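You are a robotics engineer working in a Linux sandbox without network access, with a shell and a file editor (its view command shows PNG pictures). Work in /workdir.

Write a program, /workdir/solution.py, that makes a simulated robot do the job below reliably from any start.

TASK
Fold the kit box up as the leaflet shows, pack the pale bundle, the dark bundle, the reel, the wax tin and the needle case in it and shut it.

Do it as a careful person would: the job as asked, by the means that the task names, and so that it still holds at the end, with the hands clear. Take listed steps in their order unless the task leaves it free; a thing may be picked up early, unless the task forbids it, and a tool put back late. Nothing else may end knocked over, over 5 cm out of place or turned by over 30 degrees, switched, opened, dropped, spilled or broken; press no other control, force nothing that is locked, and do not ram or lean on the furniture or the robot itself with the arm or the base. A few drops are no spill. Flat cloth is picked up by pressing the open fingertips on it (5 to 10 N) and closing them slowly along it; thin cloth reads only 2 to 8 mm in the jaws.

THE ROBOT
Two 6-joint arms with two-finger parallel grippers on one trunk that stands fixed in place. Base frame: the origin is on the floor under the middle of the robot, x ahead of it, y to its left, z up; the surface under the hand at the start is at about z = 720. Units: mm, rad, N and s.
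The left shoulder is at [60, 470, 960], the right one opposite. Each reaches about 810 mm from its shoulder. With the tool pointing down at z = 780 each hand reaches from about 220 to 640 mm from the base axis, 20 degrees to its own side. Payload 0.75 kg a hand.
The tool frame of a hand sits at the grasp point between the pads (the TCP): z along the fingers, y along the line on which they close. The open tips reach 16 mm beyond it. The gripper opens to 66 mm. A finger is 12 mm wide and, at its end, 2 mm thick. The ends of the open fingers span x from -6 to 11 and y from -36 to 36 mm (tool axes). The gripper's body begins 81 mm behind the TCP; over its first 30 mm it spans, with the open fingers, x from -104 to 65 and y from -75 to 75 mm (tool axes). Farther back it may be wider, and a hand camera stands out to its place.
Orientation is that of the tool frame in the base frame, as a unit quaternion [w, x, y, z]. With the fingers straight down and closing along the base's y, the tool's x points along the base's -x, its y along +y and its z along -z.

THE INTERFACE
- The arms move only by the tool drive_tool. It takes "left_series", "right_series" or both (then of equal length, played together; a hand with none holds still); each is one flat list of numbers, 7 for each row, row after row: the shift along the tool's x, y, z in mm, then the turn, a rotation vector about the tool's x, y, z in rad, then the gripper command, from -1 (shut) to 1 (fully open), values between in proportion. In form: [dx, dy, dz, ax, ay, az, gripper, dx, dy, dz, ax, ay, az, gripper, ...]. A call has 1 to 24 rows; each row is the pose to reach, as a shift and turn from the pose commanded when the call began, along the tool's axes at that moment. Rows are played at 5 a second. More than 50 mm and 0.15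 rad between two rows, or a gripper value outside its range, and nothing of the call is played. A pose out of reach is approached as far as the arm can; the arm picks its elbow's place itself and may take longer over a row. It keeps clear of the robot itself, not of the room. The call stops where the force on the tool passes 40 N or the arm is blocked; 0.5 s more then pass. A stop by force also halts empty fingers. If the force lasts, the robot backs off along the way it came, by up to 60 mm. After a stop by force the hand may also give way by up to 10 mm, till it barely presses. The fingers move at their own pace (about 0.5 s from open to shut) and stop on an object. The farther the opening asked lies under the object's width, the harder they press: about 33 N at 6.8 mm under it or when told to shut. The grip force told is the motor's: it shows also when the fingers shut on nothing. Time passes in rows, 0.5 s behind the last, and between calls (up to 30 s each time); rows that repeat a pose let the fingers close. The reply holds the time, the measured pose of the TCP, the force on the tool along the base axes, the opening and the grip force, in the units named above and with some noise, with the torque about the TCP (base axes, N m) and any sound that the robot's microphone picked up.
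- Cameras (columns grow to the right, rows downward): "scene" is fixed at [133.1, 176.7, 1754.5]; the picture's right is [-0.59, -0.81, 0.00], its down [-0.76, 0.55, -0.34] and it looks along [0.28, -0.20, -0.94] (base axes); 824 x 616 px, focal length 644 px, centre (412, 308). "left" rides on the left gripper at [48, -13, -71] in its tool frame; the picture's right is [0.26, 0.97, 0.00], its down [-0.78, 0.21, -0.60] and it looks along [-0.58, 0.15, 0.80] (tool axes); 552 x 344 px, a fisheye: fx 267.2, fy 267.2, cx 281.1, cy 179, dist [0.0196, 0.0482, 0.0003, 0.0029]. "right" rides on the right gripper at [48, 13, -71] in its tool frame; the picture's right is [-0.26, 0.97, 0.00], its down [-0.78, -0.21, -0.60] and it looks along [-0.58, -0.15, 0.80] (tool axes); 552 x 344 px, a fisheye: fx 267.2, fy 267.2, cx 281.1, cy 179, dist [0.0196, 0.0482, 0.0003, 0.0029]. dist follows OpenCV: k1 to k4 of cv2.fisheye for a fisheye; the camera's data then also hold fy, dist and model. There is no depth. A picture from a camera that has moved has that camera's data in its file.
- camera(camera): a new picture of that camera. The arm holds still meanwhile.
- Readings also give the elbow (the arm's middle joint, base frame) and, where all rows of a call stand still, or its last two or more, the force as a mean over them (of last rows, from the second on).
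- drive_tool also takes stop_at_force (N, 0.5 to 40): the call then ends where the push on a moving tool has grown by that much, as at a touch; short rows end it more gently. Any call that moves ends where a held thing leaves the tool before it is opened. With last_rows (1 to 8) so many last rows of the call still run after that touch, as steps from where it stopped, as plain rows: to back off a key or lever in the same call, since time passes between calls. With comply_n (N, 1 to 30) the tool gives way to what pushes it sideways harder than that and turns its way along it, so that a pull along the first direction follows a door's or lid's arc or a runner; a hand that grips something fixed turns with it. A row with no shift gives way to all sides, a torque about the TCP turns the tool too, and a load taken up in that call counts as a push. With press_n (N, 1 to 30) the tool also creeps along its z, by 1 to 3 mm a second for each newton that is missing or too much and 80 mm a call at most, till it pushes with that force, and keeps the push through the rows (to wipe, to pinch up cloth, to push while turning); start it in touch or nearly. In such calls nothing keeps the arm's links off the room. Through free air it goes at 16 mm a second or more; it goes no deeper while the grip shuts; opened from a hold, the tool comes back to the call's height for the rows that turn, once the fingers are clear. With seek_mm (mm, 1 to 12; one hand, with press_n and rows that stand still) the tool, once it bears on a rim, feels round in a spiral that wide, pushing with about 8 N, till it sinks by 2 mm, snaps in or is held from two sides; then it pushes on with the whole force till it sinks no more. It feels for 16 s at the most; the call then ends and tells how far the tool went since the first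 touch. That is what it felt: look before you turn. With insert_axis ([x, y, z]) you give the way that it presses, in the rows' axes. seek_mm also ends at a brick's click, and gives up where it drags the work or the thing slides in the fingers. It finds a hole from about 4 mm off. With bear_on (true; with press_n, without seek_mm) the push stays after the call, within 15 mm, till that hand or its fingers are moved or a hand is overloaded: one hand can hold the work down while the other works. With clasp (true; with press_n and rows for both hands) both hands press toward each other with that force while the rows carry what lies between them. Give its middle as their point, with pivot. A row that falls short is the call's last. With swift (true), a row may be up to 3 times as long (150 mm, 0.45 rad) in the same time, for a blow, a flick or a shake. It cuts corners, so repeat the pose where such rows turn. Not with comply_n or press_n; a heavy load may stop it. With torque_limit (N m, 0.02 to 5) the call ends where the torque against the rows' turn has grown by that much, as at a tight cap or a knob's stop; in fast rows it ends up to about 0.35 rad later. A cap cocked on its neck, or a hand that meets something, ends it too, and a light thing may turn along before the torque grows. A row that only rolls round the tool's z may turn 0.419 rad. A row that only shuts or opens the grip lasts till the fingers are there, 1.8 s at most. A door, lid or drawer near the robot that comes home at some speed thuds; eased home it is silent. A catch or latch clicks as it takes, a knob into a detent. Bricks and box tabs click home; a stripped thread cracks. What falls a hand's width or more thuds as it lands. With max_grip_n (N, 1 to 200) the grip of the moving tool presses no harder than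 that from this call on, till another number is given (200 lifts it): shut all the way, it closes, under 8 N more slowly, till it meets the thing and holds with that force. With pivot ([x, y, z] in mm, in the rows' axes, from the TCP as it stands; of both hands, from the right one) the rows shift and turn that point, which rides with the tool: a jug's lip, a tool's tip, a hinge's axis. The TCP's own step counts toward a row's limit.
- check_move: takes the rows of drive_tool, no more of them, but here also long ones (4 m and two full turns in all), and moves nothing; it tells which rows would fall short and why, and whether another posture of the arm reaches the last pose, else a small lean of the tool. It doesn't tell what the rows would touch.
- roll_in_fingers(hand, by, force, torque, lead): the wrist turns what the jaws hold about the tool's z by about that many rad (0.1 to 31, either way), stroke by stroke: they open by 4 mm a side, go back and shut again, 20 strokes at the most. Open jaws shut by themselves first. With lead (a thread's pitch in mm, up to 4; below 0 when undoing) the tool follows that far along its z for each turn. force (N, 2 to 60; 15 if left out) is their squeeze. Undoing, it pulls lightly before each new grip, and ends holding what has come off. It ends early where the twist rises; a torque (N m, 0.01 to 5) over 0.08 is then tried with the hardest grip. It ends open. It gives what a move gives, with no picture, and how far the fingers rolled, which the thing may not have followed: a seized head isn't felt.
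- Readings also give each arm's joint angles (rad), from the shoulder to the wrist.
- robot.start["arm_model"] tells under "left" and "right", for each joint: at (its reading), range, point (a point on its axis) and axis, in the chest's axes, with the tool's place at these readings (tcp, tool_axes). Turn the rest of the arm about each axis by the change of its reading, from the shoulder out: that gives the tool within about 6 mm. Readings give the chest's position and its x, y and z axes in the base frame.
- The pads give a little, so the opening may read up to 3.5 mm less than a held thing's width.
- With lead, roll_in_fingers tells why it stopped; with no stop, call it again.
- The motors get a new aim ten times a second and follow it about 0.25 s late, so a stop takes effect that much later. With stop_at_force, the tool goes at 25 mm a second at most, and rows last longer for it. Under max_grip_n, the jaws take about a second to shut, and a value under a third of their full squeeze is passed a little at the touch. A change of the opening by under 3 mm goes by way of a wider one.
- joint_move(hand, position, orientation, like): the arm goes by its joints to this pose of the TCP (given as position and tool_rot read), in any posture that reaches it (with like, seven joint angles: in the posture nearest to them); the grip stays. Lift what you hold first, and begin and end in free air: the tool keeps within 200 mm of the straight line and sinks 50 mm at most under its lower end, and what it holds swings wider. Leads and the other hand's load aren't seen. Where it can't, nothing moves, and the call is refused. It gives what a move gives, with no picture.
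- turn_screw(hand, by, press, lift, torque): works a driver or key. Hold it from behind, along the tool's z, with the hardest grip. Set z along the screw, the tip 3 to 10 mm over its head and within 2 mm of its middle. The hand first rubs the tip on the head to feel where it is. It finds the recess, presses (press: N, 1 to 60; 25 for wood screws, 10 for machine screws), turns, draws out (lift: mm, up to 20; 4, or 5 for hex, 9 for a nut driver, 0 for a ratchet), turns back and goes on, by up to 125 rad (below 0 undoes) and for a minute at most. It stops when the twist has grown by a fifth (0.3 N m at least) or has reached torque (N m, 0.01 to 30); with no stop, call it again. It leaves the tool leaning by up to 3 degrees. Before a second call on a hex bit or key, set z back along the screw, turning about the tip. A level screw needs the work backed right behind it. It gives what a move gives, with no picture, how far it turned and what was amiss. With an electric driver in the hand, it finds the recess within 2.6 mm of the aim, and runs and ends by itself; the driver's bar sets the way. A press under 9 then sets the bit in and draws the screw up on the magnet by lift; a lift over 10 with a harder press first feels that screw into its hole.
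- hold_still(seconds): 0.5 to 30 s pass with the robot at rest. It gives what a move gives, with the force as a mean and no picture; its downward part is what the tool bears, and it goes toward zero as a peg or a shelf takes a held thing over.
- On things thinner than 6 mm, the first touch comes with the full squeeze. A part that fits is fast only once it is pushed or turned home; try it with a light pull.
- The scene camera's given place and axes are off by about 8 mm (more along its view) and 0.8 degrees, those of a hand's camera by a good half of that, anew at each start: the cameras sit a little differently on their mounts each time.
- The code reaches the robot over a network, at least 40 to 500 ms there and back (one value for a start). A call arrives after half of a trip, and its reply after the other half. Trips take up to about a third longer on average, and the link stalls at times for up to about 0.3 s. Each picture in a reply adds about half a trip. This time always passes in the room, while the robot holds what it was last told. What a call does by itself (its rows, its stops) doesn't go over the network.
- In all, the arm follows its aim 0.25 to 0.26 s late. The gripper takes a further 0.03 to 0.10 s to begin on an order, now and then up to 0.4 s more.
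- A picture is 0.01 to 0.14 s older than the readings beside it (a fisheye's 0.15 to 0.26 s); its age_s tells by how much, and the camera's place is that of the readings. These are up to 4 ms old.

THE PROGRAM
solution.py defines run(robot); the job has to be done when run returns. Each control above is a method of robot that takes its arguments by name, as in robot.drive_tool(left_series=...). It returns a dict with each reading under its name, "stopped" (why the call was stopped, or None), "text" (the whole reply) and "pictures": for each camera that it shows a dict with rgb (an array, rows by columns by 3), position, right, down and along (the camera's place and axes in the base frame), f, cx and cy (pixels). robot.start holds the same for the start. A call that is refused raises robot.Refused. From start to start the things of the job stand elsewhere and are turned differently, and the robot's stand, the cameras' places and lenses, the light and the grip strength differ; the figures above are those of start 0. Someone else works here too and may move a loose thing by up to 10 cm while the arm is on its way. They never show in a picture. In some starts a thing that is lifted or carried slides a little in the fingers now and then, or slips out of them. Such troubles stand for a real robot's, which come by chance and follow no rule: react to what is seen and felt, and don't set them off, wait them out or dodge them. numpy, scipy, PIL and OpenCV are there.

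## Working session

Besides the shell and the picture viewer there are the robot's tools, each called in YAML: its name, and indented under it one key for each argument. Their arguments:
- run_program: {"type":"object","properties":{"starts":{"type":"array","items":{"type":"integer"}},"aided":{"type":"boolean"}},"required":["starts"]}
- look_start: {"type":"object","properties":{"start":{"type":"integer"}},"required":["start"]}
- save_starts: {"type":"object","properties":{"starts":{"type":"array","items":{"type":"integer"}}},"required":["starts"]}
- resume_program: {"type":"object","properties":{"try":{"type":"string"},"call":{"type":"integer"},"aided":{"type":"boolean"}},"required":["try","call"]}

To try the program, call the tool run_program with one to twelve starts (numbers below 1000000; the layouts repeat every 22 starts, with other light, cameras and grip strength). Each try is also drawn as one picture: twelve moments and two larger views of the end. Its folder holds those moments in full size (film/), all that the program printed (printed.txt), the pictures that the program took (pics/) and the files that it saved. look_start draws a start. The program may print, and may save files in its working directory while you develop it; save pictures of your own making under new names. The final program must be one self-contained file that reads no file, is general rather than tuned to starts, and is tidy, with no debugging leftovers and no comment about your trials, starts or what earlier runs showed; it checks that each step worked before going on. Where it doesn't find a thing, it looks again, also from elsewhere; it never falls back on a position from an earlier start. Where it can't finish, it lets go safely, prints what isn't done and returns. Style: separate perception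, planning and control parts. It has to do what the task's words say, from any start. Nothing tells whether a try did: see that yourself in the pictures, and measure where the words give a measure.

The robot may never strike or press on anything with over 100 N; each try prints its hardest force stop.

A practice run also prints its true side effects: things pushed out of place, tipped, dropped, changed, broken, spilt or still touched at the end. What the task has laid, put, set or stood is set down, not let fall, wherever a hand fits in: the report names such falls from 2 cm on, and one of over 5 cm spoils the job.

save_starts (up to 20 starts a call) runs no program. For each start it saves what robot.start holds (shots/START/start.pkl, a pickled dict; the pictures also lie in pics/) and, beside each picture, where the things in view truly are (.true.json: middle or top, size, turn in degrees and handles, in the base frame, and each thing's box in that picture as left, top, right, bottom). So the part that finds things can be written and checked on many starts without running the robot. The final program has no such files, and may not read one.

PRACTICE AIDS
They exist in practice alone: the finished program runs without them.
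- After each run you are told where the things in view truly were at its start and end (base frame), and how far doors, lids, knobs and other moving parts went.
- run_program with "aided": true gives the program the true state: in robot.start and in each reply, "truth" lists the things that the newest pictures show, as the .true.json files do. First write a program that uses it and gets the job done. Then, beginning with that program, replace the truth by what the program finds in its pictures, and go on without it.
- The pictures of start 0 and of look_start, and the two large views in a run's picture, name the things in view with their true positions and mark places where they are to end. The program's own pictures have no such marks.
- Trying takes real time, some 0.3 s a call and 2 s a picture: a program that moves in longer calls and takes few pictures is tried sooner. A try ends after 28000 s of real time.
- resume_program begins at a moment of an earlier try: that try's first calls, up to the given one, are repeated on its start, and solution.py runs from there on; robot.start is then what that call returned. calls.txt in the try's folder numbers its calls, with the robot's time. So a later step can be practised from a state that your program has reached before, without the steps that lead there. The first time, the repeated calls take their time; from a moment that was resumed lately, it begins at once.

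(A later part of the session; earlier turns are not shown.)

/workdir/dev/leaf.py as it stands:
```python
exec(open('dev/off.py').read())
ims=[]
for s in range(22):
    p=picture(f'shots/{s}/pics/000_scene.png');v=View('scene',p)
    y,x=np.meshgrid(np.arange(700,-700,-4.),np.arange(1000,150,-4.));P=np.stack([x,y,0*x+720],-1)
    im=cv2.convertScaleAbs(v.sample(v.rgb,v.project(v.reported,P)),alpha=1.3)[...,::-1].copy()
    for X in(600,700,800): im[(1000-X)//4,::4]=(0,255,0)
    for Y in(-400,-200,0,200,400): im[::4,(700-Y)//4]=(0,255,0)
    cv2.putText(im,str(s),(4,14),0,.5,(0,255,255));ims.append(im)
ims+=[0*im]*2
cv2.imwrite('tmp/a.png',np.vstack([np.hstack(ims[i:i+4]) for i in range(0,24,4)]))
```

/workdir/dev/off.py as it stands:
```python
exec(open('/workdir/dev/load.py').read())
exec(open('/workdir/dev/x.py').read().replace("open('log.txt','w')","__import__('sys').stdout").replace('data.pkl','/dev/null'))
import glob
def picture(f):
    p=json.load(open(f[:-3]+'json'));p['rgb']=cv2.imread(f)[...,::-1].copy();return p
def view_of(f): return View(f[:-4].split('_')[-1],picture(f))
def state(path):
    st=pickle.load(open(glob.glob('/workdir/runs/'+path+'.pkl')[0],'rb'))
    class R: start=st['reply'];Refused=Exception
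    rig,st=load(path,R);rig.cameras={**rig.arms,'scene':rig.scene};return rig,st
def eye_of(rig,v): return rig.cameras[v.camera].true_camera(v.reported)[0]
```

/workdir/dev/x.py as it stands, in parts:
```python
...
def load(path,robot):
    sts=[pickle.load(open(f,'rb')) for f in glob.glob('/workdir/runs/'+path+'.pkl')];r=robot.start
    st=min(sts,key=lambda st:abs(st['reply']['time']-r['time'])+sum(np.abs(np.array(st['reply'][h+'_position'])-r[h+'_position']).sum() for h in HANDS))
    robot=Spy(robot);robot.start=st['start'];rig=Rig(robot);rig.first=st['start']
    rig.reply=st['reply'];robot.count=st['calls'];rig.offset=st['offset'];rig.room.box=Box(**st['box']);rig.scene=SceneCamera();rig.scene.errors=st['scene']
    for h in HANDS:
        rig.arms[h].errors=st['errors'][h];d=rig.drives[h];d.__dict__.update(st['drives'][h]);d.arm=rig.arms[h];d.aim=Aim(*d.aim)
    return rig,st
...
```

resume_program:
  try: "038_start13"
  call: 822
  aided: true

```text
start 13: the program ran to its end; ended at 1272 s after 77 calls; force stops 0; side effects: none; picture: runs/039_start13/film.png
truly, at the start (base frame, mm): kit box middle [479.0, -29.0, 721.0], turned 11.0 degrees; pale bundle middle [573.0, 300.0, 732.0], turned -73.0 degrees; kit box inside top [479.0, -27.0, 723.0], turned 11.0 degrees; dark bundle middle [463.0, 393.0, 732.0], turned -102.0 degrees; reel middle [625.0, -388.0, 732.0], turned 42.0 degrees; wax tin middle [649.0, -262.0, 730.0], turned -130.0 degrees; needle case middle [340.0, -301.0, 729.0], turned -179.0 degrees; kit box inner wall middle [512.0, -195.0, 721.0], turned to -0.0 degrees (shut 90.0, open 0.0); kit box wall top middle [506.0, -168.0, 721.0], turned to -0.0 degrees (shut 90.0, open 0.0); kit box left front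 ear middle [396.0, -160.0, 721.0], turned to -0.0 degrees (shut 90.0, open 0.0); kit box front wall middle [501.0, -139.0, 721.0], turned to -0.0 degrees (shut 90.0, open 0.0); kit box left back ear middle [353.0, 60.0, 721.0], turned to 0.0 degrees (shut 90.0, open 0.0); kit box left lid wing middle [342.0, 171.0, 721.0], turned to 0.0 degrees (shut 90.0, open 0.0); kit box right front ear middle [606.0, -119.0, 721.0], turned to -0.0 degrees (shut 90.0, open 0.0); kit box back wall middle [458.0, 81.0, 721.0], turned to -0.0 degrees (shut 90.0, open 0.0); kit box lid middle [437.0, 186.0, 721.0], turned to 0.0 degrees (shut 90.0, open 0.0)
truly, at the end (base frame, mm): kit box middle [381.0, -78.0, 721.0], turned -1.0 degrees; pale bundle middle [573.0, 300.0, 732.0], turned -73.0 degrees; kit box inside top [381.0, -76.0, 723.0], turned -1.0 degrees; dark bundle middle [463.0, 393.0, 732.0], turned -102.0 degrees; reel middle [625.0, -388.0, 732.0], turned 42.0 degrees; wax tin middle [649.0, -262.0, 730.0], turned -130.0 degrees; needle case middle [340.0, -301.0, 729.0], turned -179.0 degrees; kit box wall top middle [379.0, -161.0, 773.0], turned to 89.8 degrees (shut 90.0, open 0.0); kit box front wall middle [379.0, -165.0, 747.0], turned to 89.4 degrees (shut 90.0, open 0.0); kit box inner wall middle [379.0, -158.0, 747.0], turned to 89.4 degrees (shut 90.0, open 0.0); kit box lid flap middle [380.0, -153.0, 745.0], turned to 85.1 degrees (shut 90.0, open 0.0); pale slat middle [463.0, -606.0, 748.0], turned -90.0 degrees; gift tray middle [450.0, 585.0, 734.0], turned -90.0 degrees; pale slat middle [463.0, -658.0, 748.0], turned -89.0 degrees; kit box lid middle [381.0, -71.0, 769.0], turned to 94.7 degrees (shut 90.0, open 0.0); kit box left side middle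 [300.0, -76.0, 747.0], turned to 91.3 degrees (shut 90.0, open 0.0)
truly, parts that move: kit box inner wall turns from 90 (shut) to 0 (open) degrees: -0 at the start, -0 to 89.4 on the way, 89.4 at the end; kit box wall top turns from 90 (shut) to 0 (open) degrees: -0 at the start, -0 to 90 on the way, 89.8 at the end; kit box left front ear turns from 90 (shut) to 0 (open) degrees: -0 at the start, -0 to -0 on the way, -0 at the end; kit box front wall turns from 90 (shut) to 0 (open) degrees: -0 at the start, -0 to 90.5 on the way, 89.4 at the end; kit box left back ear turns from 90 (shut) to 0 (open) degrees: 0 at the start, 0 to 91.8 on the way, 89.5 at the end; kit box left lid wing turns from 90 (shut) to 0 (open) degrees: 0 at the start, 0 to 90 on the way, 89.3 at the end; kit box right front ear turns from 90 (shut) to 0 (open) degrees: -0 at the start, -0 to -0 on the way, -0 at the end; kit box back wall turns from 90 (shut) to 0 (open) degrees: -0 at the start, -0.2 to 90.5 on the way, 87.6 at the end
```

```bash
cd /workdir; cat runs/039_start13/log.txt | sed 's/front=89 ridge=90 inner=89//; s/sL=.*//' | cut -c1-200; ls runs/039_start13/pics | grep png | tr '\n' ' '
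```

```text
   (0, 45) [[ 0.   1.  -0.2]
 [ 0.9  0.   0.4]
 [ 0.4 -0.2 -0.9]]
  raised   l [ -2.8  19.9 103. ] lag [-2.8 -0.3 -1.1] F [-7  8  4] w 0.0 | holder [1.  0.7 0. ] #839 lid=53 back=90
  lid      l [-3.3  8.7 82.1] lag [-3.3  0.4 -1.1] F [-8 10  3] w 0.0 #843 lid=70 back=90
  tuck     r [   1.6 -104.9   60.1] lag [ 1.6 -1.6  0.6] F [-7 -5  1] w 0.0 | holder [-2.4  0.7 -1.6] #848 lid=70 flap=54 back=90
  tuck     r [   3.4 -102.2   58.3] lag [ 3.4 -6.9 -1.2] F [ -7 -11   0] w 0.0 | holder [-1.5  0.6 -1.2] #851 lid=70 flap=59 back=90
  tuck     r [  4.9 -96.9  56. ] lag [ 4.9 -9.6 -3.5] F [ -7 -13  -2] w 0.0 | holder [-0.6  0.7  0. ] #854 lid=68 flap=70 back=90
  tuck     r [  5.8 -88.   56.5] lag [ 5.8 -8.7 -3. ] F [ -6 -12  -3] w 0.0 | holder [ 0.7 -0.2  3.3] #857 lid=66 flap=87 back=90
  stand    r [  5.  -83.5  54.9] lag [ 5.  -4.2 -0.6] F [ 1 -7 14] w 0.0 | holder [ 0.7 -0.3  3. ] #860 lid=66 flap=94 back=90
  lid      l [ 0.8  6.3 79.4] lag [0.8 0.3 2.9] F [-5  9  8] w 0.0 | holder [ 5.4 -3.5 -0.3] #863 flap=94 lid=82 back=87
  lid      l [-2.6  5.7 63.5] lag [-2.6  1.4 -6.1] F [-8  9  5] w 0.0 | holder [ 3.1 -0.3 -0.3] #866 lid=88 flap=91 back=87
  home     l [-2.9  5.2 55.6] lag [-2.9  2.1 -7. ] F [-9 10  4] w 0.0 #870 lid=93 back=88 flap=87 beL=90
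  home     l [-2.4  2.1 52.5] lag [-2.4 -0.4 -3.1] F [-10  11   9] w 0.0 #873 lid=92 back=90 flap=88
  home     l [-2.3  2.1 52.3] lag [-2.3 -0.4 -3.2] F [ 1 -2 14] w 0.0 #876 lid=92 back=90 flap=88
  off      l [-1.7  1.8 58.4] lag [-1.7 -0.7 -1.1] F [ 7 -7 -6] w 0.0 #879 lid=95 back=88 flap=85
  off      l [-1.8  1.2 67.9] lag [-1.8 -1.4  0.4] F [ 8 -9 -6] w 0.0 #882 lid=95 back=88 flap=85
  off      l [-3.   2.8 81.7] lag [-3.   0.2 -3.8] F [ 1 -2 -6] w 0.0 #885 lid=95 back=88
## shut t=1238 call 893 [391.7 -70.6  -1. ]  back=19 lid=95 flap=85 
saved s9 after call 893
## later t=1272 call 899 [391.7 -70.6  -1. ]  back=19 lid=95 flap=85 
886_right.png 902_left.png 903_right.png 906_left.png 907_right.png 911_left.png 912_right.png 914_left.png 915_right.png 917_left.png 918_right.png 920_left.png 921_right.png 923_left.png 924_right.png 926_left.png 927_right.png 929_left.png 930_right.png 933_left.png 934_right.png 937_left.png 938_right.png 940_left.png 941_right.png 943_left.png 944_right.png 946_left.png 947_right.png 949_left.png 950_right.png 954_scene.png 956_left.png 958_right.png 960_scene.png 962_left.png 964_right.png 
```

```bash
cd /workdir; python3 - <<'E'
import json,numpy as np,glob
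for s in range(22):
    T={}
    for f in glob.glob(f'shots/{s}/pics/*.true.json'): T.update({t['name']:t for t in json.load(open(f))['things']})
    p=json.load(open(f'shots/{s}/pics/000_scene.json'))
    o=f"{s:2d} box {T['kit box']['centre'][0]:.0f},{T['kit box']['centre'][1]:.0f},{T['kit box']['yaw']:.0f} "
    for n in('pale bundle','dark bundle','reel','wax tin','needle case'):
        t=T.get(n)
        if not t: o+=' --- ';continue
        x,y=t['centre'][:2];d=np.array([x-60,y-470*np.sign(y)]);a=np.degrees(np.arctan2(d[1],d[0]))
        la=t['yaw']+(90 if 'bundle' in n else 0)
        o+=f"| {x:.0f},{y:.0f} r{np.hypot(*d):.0f}"+(f" a{(la-a+90)%180-90:.0f} " if n[0] in 'pdn' else ' ')
    print(o,np.round(p['position']).astype(int))
E
python3 dev/leaf.py
```

```text
 0 box 362,-8,-29 | 351,385 r303 a-16 | 626,314 r587 a72 | 516,-279 r494 | 421,-280 r408 | 273,-283 r283 a-13  [ 133  177 1754]
 1 box 451,12,11 | 573,304 r539 a46 | 318,384 r272 a16 | 598,-308 r562 | 469,-248 r465 | 255,-249 r295 a75  [ 111 -127 1760]
 2 box 466,5,14 | 586,388 r532 a11 | 398,317 r371 a-47 | 643,-360 r593 | 414,-312 r388 | 548,-272 r527 a38  [  46 -450 2204]
 3 box 433,-83,22 | 619,282 r590 a-62 | 509,382 r458 a-39 | 548,-314 r512 | 424,-406 r370 | 599,-400 r544 a15  [ 126  161 1718]
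 4 box 475,-142,18 | 536,361 r488 a59 | 561,293 r531 a5 | 427,-455 r367 | 617,-456 r557 | 324,-326 r301 a-8  [  84  106 1781]
 5 box 475,-52,24 | 389,328 r358 a-56 | 582,304 r548 a-57 | 395,-303 r374 | 578,-300 r545 | 624,-420 r566 a22  [ 264   67 1782]
 6 box 446,14,-1 | 539,468 r479 a64 | 367,518 r311 a-80 | 308,-202 r365 | 625,-162 r643 | 397,-245 r405 a-55  [ -38  357 2104]
 7 box 447,-69,5 | 726,309 r685 a-71 | 612,300 r578 a24 | 710,-340 r663 | 363,-347 r327 | 579,-380 r527 a6  [   1 -140 2076]
 8 box 409,28,28 | 406,515 r349 a57 | 456,402 r402 a-4 | 312,-204 r366 | 556,-225 r553 | 424,-249 r426 a22  [  92  343 1740]
 9 box 353,-118,-9 | 599,337 r555 a26 | 566,121 r615 a-60 | 579,-467 r519 | 577,-384 r524 | 416,-492 r357 a-40  [ 309  416 1865]
10 box 455,-10,22 | 590,184 r602 a-28 | 572,327 r532 a88 | 695,-396 r639 | 375,-395 r324 | 537,-303 r505 a34  [ 137  -68 1741]
11 box 384,-204,15 | 672,260 r647 a83 | 674,152 r691 a-12 | 601,-469 r541 | 552,-379 r500 | 485,-468 r425 a-76  [  41 -152 2140]
12 box 459,-46,-7 | 339,330 r312 a-17 | 512,343 r470 a51 | 617,-240 r603 | 440,-348 r399 | 711,-336 r665 a-28  [ 110  -19 1839]
13 box 479,-29,11 | 573,300 r540 a35 | 463,393 r410 a-1 | 625,-388 r571 | 649,-262 r625 | 340,-301 r327 a-30  [ -61  -36 2093]
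14 box 382,19,-12 | 553,502 r494 a-78 | 305,445 r246 a-31 | 526,-275 r505 | 336,-232 r364 | 420,-246 r424 a-63  [  68  -69 1752]
15 box 423,-22,-12 | 467,399 r413 a-69 | 532,443 r473 a72 | 463,-301 r437 | 310,-220 r354 | 333,-311 r316 a68  [ 209  106 1800]
16 box 454,-114,17 | 310,391 r262 a-8 | 574,374 r523 a-16 | 307,-324 r287 | 498,-309 r467 | 385,-348 r347 a42  [ 190   12 1811]
17 box 417,-19,147 | 469,228 r475 a47 | 461,298 r436 a69 | 475,-337 r436 | 694,-339 r647 | 584,-345 r539 a-66  [-510 1486 2083]
18 box 465,-100,-3 | 586,299 r553 a89 | 437,289 r418 a35 | 645,-357 r596 | 450,-421 r393 | 368,-326 r340 a-42  [ -45 -229 2062]
19 box 460,-165,15 | 346,221 r379 a-60 | 506,198 r522 a16 | 749,-333 r702 | 444,-417 r388 | 310,-334 r285 a77  [  47  -77 2105]
20 box 424,-121,26 | 628,285 r597 a83 | 485,248 r479 a-56 | 401,-381 r352 | 292,-435 r235 | 386,-477 r326 a60  [ 227  -74 1822]
21 box 377,-32,-33 | 453,420 r396 a82 | 671,232 r656 a-76 | 603,-393 r548 | 327,-293 r320 | 267,-392 r221 a-90  [ 150  246 1793]
```

View /workdir/tmp/a.png

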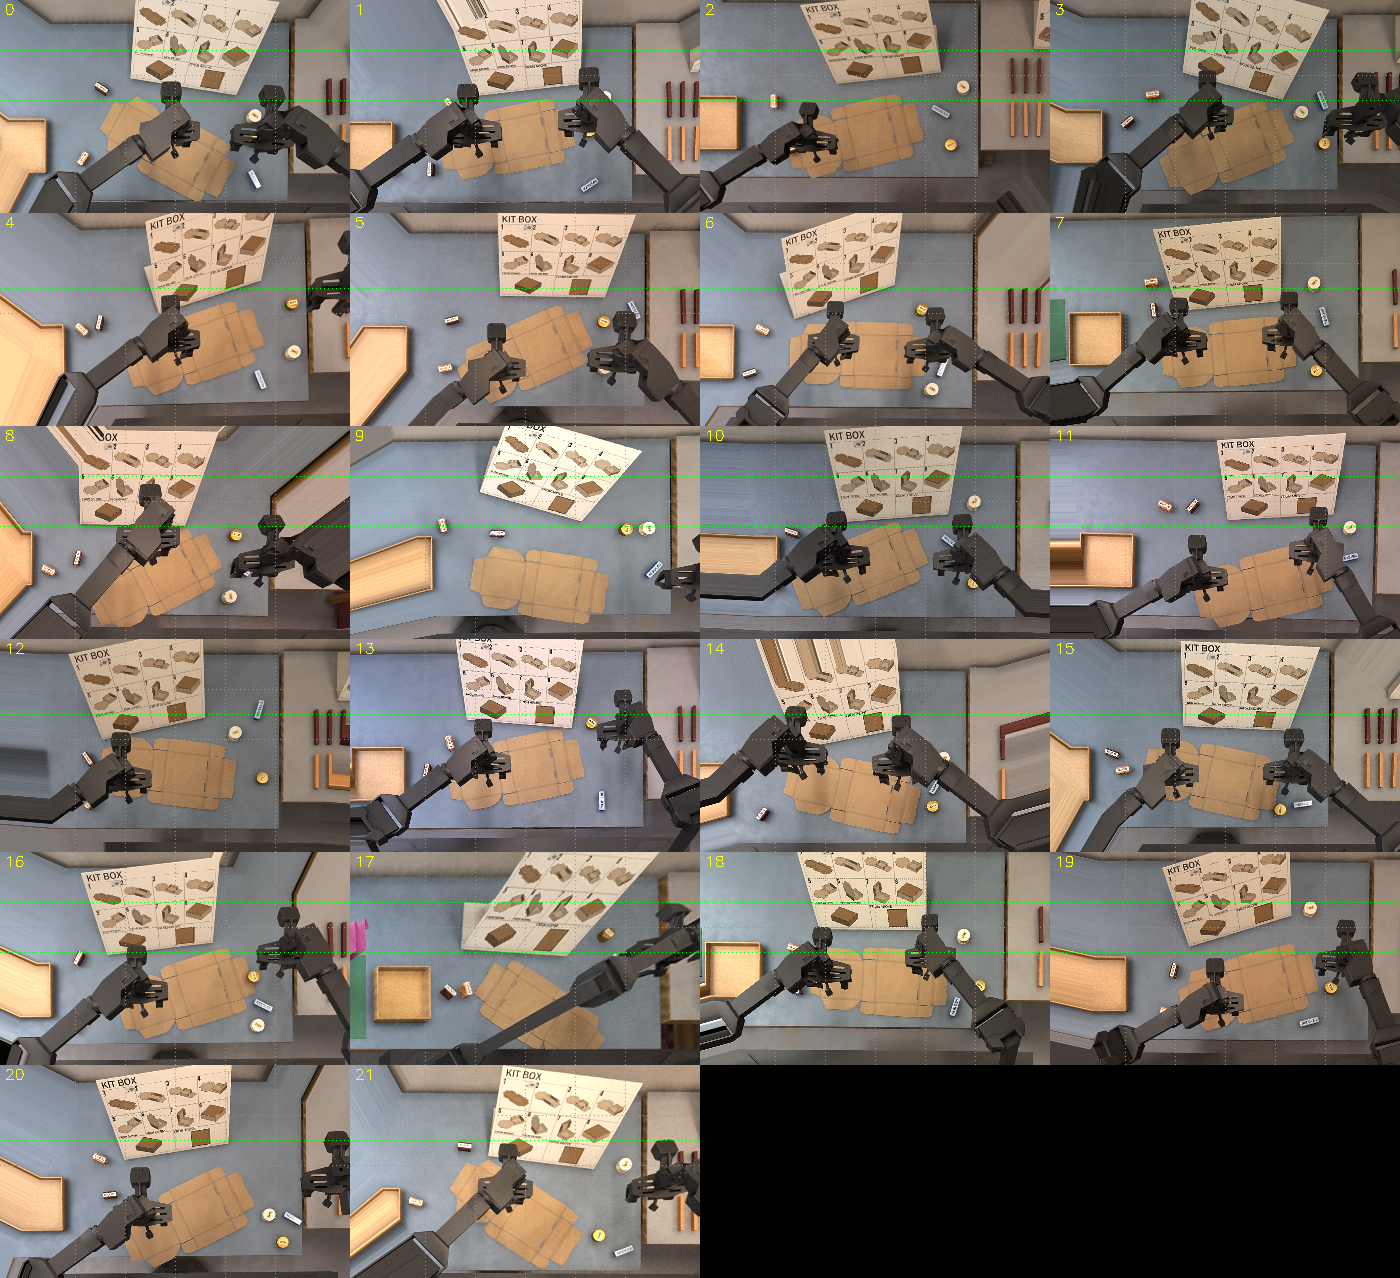

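```bash
cd /workdir; cat > dev/items0.py <<'E'
import json,glob,cv2,numpy as np
N=('pale bundle','dark bundle','reel','wax tin','needle case');rows=[]
for cams in(('scene',),('left','right')):
  for n in N:
    r=[]
    for s in range(22):
        for c in cams:
            T={t['name']:t for t in json.load(open(f'shots/{s}/pics/000_{c}.true.json'))['things']}
            if n in T and 'box' in T[n]:
                l,t,R,b=T[n]['box'];im=cv2.imread(f'shots/{s}/pics/000_{c}.png');h=28 if c=='scene' else 36
                r.append(cv2.resize(cv2.getRectSubPix(im,(2*h,2*h),((l+R)/2,(t+b)/2)),(112,112),interpolation=cv2.INTER_CUBIC))
    r=(r+[np.zeros((112,112,3),np.uint8)]*13)[:13];rows.append(np.hstack(r))
cv2.imwrite('tmp/a.png',cv2.convertScaleAbs(np.vstack(rows),alpha=1.2))
E
python3 dev/items0.py
```

```text
(no output)
```

View /workdir/tmp/a.png

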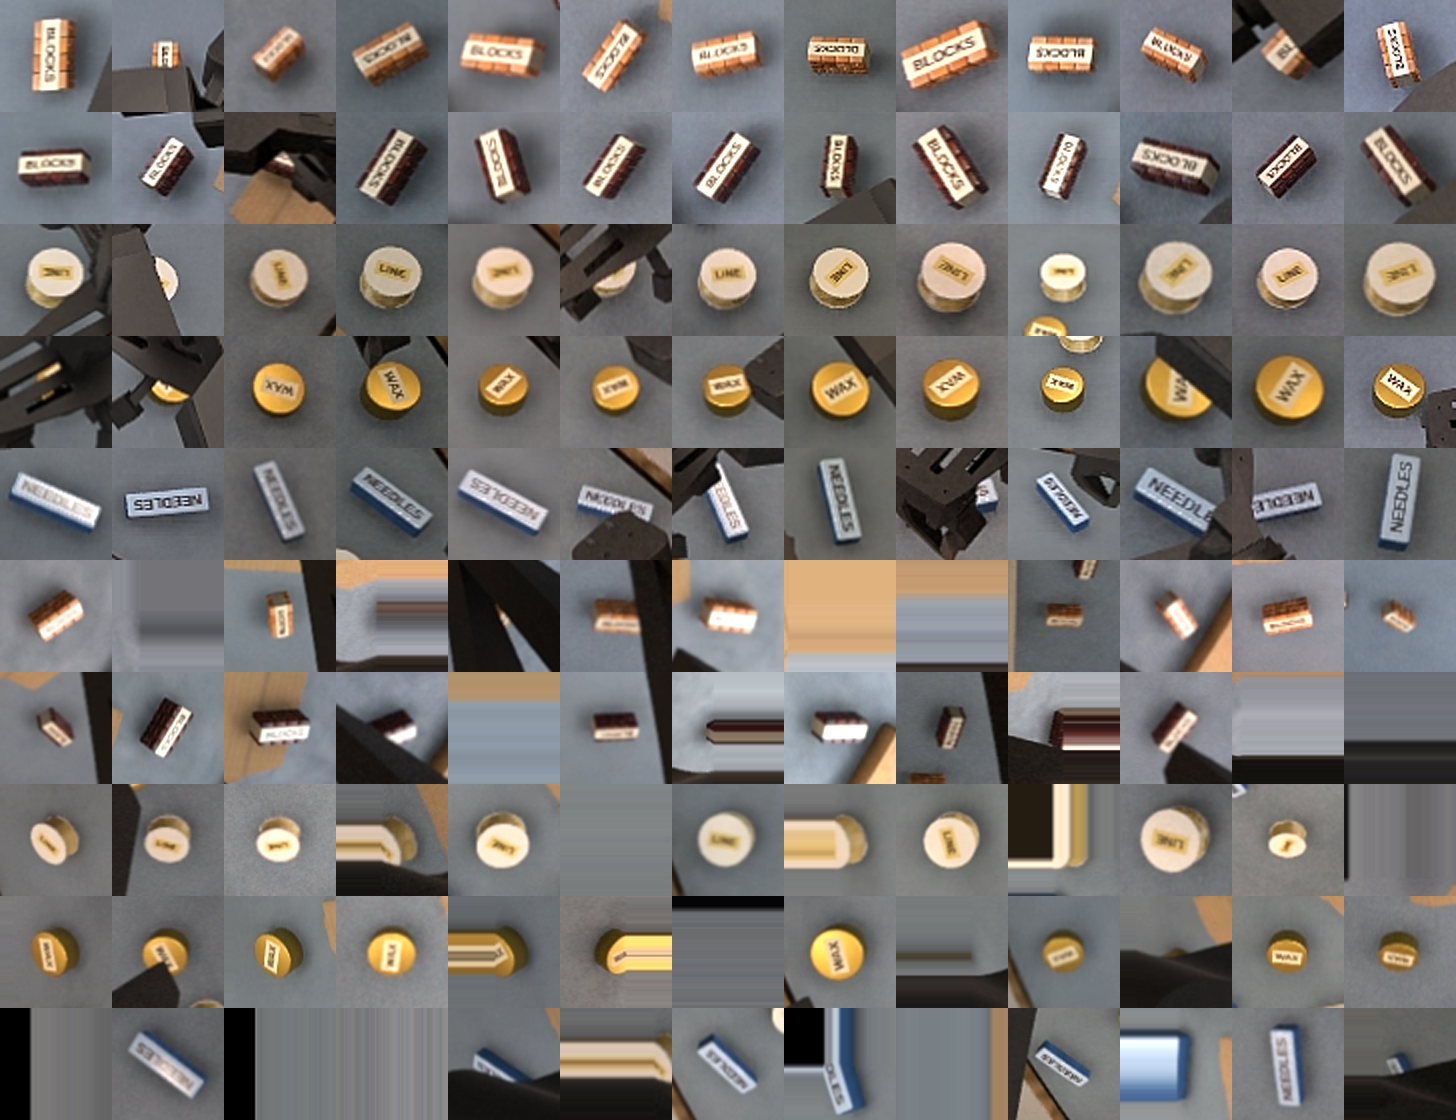

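```bash
cd /workdir; wc -l src/* dev/x.py; cat mk.sh; cat src/10_geometry.py src/20_card.py
```

```text
  111 src/10_geometry.py
  157 src/20_card.py
  155 src/30_arm.py
  221 src/40_vision.py
   82 src/60_plan.py
  236 src/65_strokes.py
  183 src/70_control.py
  255 src/80_fold.py
  107 dev/x.py
 1507 total
#!/bin/bash
# mk.sh experiment [state.pkl]
cd /workdir
{ for f in src/*.py; do cat $f; echo; echo; done; cat dev/x.py
if [ -n "$2" ]; then python3 -c "
import sys,base64,zlib
print('import base64,zlib;STATE=pickle.loads(zlib.decompress(base64.b64decode(%r)))'%base64.b64encode(zlib.compress(open(sys.argv[1],'rb').read())))" $2; fi
for e in ${1//,/ }; do cat dev/$e.py; done; } > solution.py
python3 -m py_compile solution.py
"""Fold the kit box as its leaflet shows, pack the five things and shut it.

Units are mm, N and degrees unless a name says otherwise; joint angles are in rad.
Poses are 4 x 4 matrices.
"""
import itertools
from collections import namedtuple

import cv2
import numpy as np
from scipy.spatial.transform import Rotation


# ======================================================================================
# Geometry
# ======================================================================================

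TABLE = 720.0
HANDS = ("left", "right")
EX, EY, EZ = np.eye(3)


class Trouble(Exception):
    """A step did not work and cannot be put right."""


def other(hand):
    return HANDS[hand == "left"]


def vec(*values):
    return np.array(values, float)


def unit(v):
    v = np.asarray(v, float)
    return v / (np.linalg.norm(v, axis=-1, keepdims=True) + 1e-12)


def sind(degrees):
    return np.sin(np.radians(degrees))


def cosd(degrees):
    return np.cos(np.radians(degrees))


def wrap(degrees, period=360.0):
    return (degrees + period / 2) % period - period / 2


def spin(rotation_vector):
    return cv2.Rodrigues(np.asarray(rotation_vector, float))[0]


def turn(axis, degrees):
    return spin(unit(axis) * np.radians(degrees))


def rotation_vector(rotation):
    return Rotation.from_matrix(rotation).as_rotvec()


def pose(rotation=np.eye(3), position=(0, 0, 0)):
    result = np.eye(4)
    result[:3, :3], result[:3, 3] = rotation, position
    return result


def turn_about(point, axis, degrees):
    rotation = turn(axis, degrees)
    return pose(rotation, point - rotation @ point)


def shifted(transform, shift):
    return pose(position=shift) @ transform


def raised(transform, height):
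    return shifted(transform, height * EZ)


def part_of(step, share):
    return pose(spin(rotation_vector(step[:3, :3]) * share), step[:3, 3] * share)


def nudge(six):
    """Pose of a shift (first three numbers) and a turn in degrees (last three)."""
    return pose(spin(np.radians(six[3:])), six[:3])


def carry(transform, points):
    return np.asarray(points, float) @ transform[:3, :3].T + transform[:3, 3]


def inverse(transform):
    return np.linalg.inv(transform)


def twists(transform):
    """Motions (columns: speed at the origin, turn) of a frame per mm along and per degree about its axes."""
    axes, origin = transform[:3, :3], transform[:3, 3]
    turns = np.radians(axes)
    return np.block([[axes, np.cross(origin, turns.T).T], [np.zeros((3, 3)), turns]])


def on_table(place):
    """Pose of something that lies on the table at (x, y, yaw)."""
    return pose(turn(EZ, place[2]), (place[0], place[1], TABLE))


# ======================================================================================
# The card: its panels as they lie flat (x across, y toward the lid, origin under the floor's middle)
# ======================================================================================

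THICK = 2.5
SIDE_X, SIDE_END, WALL_Y, WALL = 81.5, 83.2, 86.6, 51.2
RIDGE, INNER = 6.9, 49.0
LID_X, LID, WING, FLAP = 77.0, 162.8, 43.5, 42.0
LID_Y = WALL_Y + WALL
SIGNS = (-1, 1)

Panel = namedtuple("Panel", "parent hinge outward outline")


def _panels():
    def whole(half):
        return half + [(-x, y) for x, y in reversed(half)]

    top, inner, tip = -LID_Y, -LID_Y - RIDGE, LID_Y + LID
    panels = {
        "floor": (None, (0, 0), (0, 1), whole([(SIDE_X, -WALL_Y), (SIDE_X, WALL_Y)])),
        "front": ("floor", (0, -WALL_Y), (0, -1), whole([(83.5, top), (83.5, -WALL_Y)])),
        "ridge": ("front", (0, top), (0, -1), whole([(79.3, inner), (79.3, top)])),
        "inner": ("ridge", (0, inner), (0, -1), whole([(76, inner - INNER), (79.3, inner)])),
        "back": ("floor", (0, WALL_Y), (0, 1), whole([(SIDE_X, WALL_Y), (SIDE_X, LID_Y)])),
        "lid": ("back", (0, LID_Y), (0, 1), whole([(LID_X, LID_Y), (LID_X, tip)])),
        "flap": ("lid", (0, tip), (0, 1), whole([(73, tip), (60.3, tip + FLAP)])),
    }
    for s in SIGNS:
        pairs = {
            "side": ("floor", (SIDE_X, 0), (1, 0),
                     [(SIDE_X, -SIDE_END), (133, -SIDE_END), (133, SIDE_END), (SIDE_X, SIDE_END)]),
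            "front ear": (("side", s), (108, -SIDE_END), (0, -1),
                          [(85, -142.5), (120.3, -142.5), (131.5, -123), (131.5, -SIDE_END), (85, -SIDE_END)]),
            "back ear": (("side", s), (108, SIDE_END), (0, 1),
                         [(85, SIDE_END), (131.5, SIDE_END), (131.5, 121), (120, 141), (85, 141)]),
            "wing": ("lid", (LID_X, 220), (1, 0),
                     [(LID_X, 143), (91, 149), (104, 163), (120.5, 190), (120.5, 275), (LID_X, 292.5)]),
            "tab": ("inner", (45, inner - INNER), (0, -1),
                    [(30, -196.4), (59, -196.4), (61, inner - INNER), (28, inner - INNER)]),
        }
        for name, (parent, hinge, outward, outline) in pairs.items():
            panels[name, s] = (parent, (s * hinge[0], hinge[1]), (s * outward[0], outward[1]),
                               [(s * x, y) for x, y in outline[::s]])
    return {name: Panel(parent, vec(*hinge, THICK / 2), vec(*outward, 0), np.array(outline, float))
            for name, (parent, hinge, outward, outline) in panels.items()}


PANELS = _panels()
EARS = list(itertools.product(("front ear", "back ear"), SIGNS))


def _rim(panel, step=5.0):
    """Points along a panel's outline, with the outward direction at each."""
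    points, normals = [], []
    for a, b in zip(panel.outline, np.roll(panel.outline, -1, axis=0)):
        length = np.linalg.norm(b - a)
        if length > 12:
            along = (b - a) / length
            for distance in np.linspace(3, length - 3, int(length / step)):
                points.append((*(a + along * distance), THICK / 2))
                normals.append((along[1], -along[0], 0))
    return np.array(points), np.array(normals)


RIMS = {name: _rim(panel) for name, panel in PANELS.items()}


class Box:
    """Where the card lies (x, y, yaw) and how far each panel is folded."""

    def __init__(self, place, folds=()):
        self.place = np.array(place, float)
        self.folds = dict.fromkeys(PANELS, 0.0)
        self.folds.update(folds)

    def folded(self, folds):
        return Box(self.place, {**self.folds, **folds})

    def frames(self):
        """Each panel's transform from flat card coordinates to the room."""
        frames = {None: on_table(self.place)}
        for name, panel in PANELS.items():
            frames[name] = frames[panel.parent] @ turn_about(panel.hinge, np.cross(panel.outward, EZ), self.folds[name])
        del frames[None]
        return frames

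    def first_hit(self, eye, points, frames=None):
        """Distance from the eye to the card along the ray through each point; inf where it misses."""
        nearest = np.full(len(points), np.inf)
        rays = unit(points - eye)
        for name, frame in (frames or self.frames()).items():
            start, local = carry(inverse(frame), eye), rays @ frame[:3, :3]
            distance = (THICK / 2 - start[2]) / np.where(abs(local[:, 2]) < 1e-6, 1e-6, local[:, 2])
            spot = start[:2] + local[:, :2] * distance[:, None]
            outline = PANELS[name].outline
            edges, offsets = np.roll(outline, -1, axis=0) - outline, spot[:, None] - outline
            inside = (edges[:, 0] * offsets[..., 1] >= edges[:, 1] * offsets[..., 0]).all(1) & (distance > 0)
            nearest = np.where(inside, np.minimum(nearest, distance), nearest)
        return nearest

    def distance(self, points, names=PANELS):
        """Distance of each point from these panels."""
        nearest, frames = np.full(len(points), np.inf), self.frames()
        for name in names:
            local, outline = carry(inverse(frames[name]), points), PANELS[name].outline
            edges, offsets = np.roll(outline, -1, axis=0) - outline, local[:, None, :2] - outline
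            inside = (edges[:, 0] * offsets[..., 1] >= edges[:, 1] * offsets[..., 0]).all(1)
            shares = np.clip((offsets * edges).sum(2) / (edges * edges).sum(1), 0, 1)
            beside = np.where(inside, 0, np.linalg.norm(offsets - shares[..., None] * edges, axis=2).min(1))
            nearest = np.minimum(nearest, np.hypot(beside, local[:, 2] - THICK / 2) - THICK / 2)
        return nearest

    def outside(self, name, y):
        """The point on the middle line of a panel's outer face that lies at this y on the flat card."""
        return carry(self.frames()[name], vec(0, y, 0))

    def point(self, x, y, z=0.0):
        return carry(on_table(self.place), vec(x, y, z))

    def way(self, x, y, z=0.0):
        return turn(EZ, self.place[2]) @ vec(x, y, z)


class Crease:
    """A panel's hinge. Angles count from `out`, where the panel points when flat, toward `up`."""

    YIELD, KEPT, STRENGTH = 11.0, 0.6, 0.7

    def __init__(self, box, name):
        panel = PANELS[name]
        frame = box.frames()[panel.parent]
        self.origin, self.out, self.up = carry(frame, panel.hinge), frame[:3, :3] @ panel.outward, frame[:3, 2]
        self.name, self.along, self.rest = name, np.cross(self.out, self.up), box.folds[name]
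        self.length = np.ptp(panel.outline @ np.cross(panel.outward, EZ)[:2])
        self.reach = ((panel.outline - panel.hinge[:2]) @ panel.outward[:2]).max()

    def ray(self, angle):
        return cosd(angle) * self.out + sind(angle) * self.up

    def at(self, angle, radius):
        return self.origin + radius * self.ray(angle)

    def moment(self, angle):
        """N mm that it takes to hold the panel at this angle."""
        farthest = max(angle, self.overfold_for(max(self.rest, 0)))
        share = (angle - self.rest_after(farthest)) / (farthest - self.rest_after(farthest))
        return self.STRENGTH * self.length * (1 + 0.004 * farthest) * max(0.0, share)

    @classmethod
    def rest_after(cls, angle):
        """Where a panel springs back to from this angle."""
        return cls.KEPT * max(0.0, angle - cls.YIELD)

    @classmethod
    def overfold_for(cls, rest):
        return rest / cls.KEPT + cls.YIELD
```

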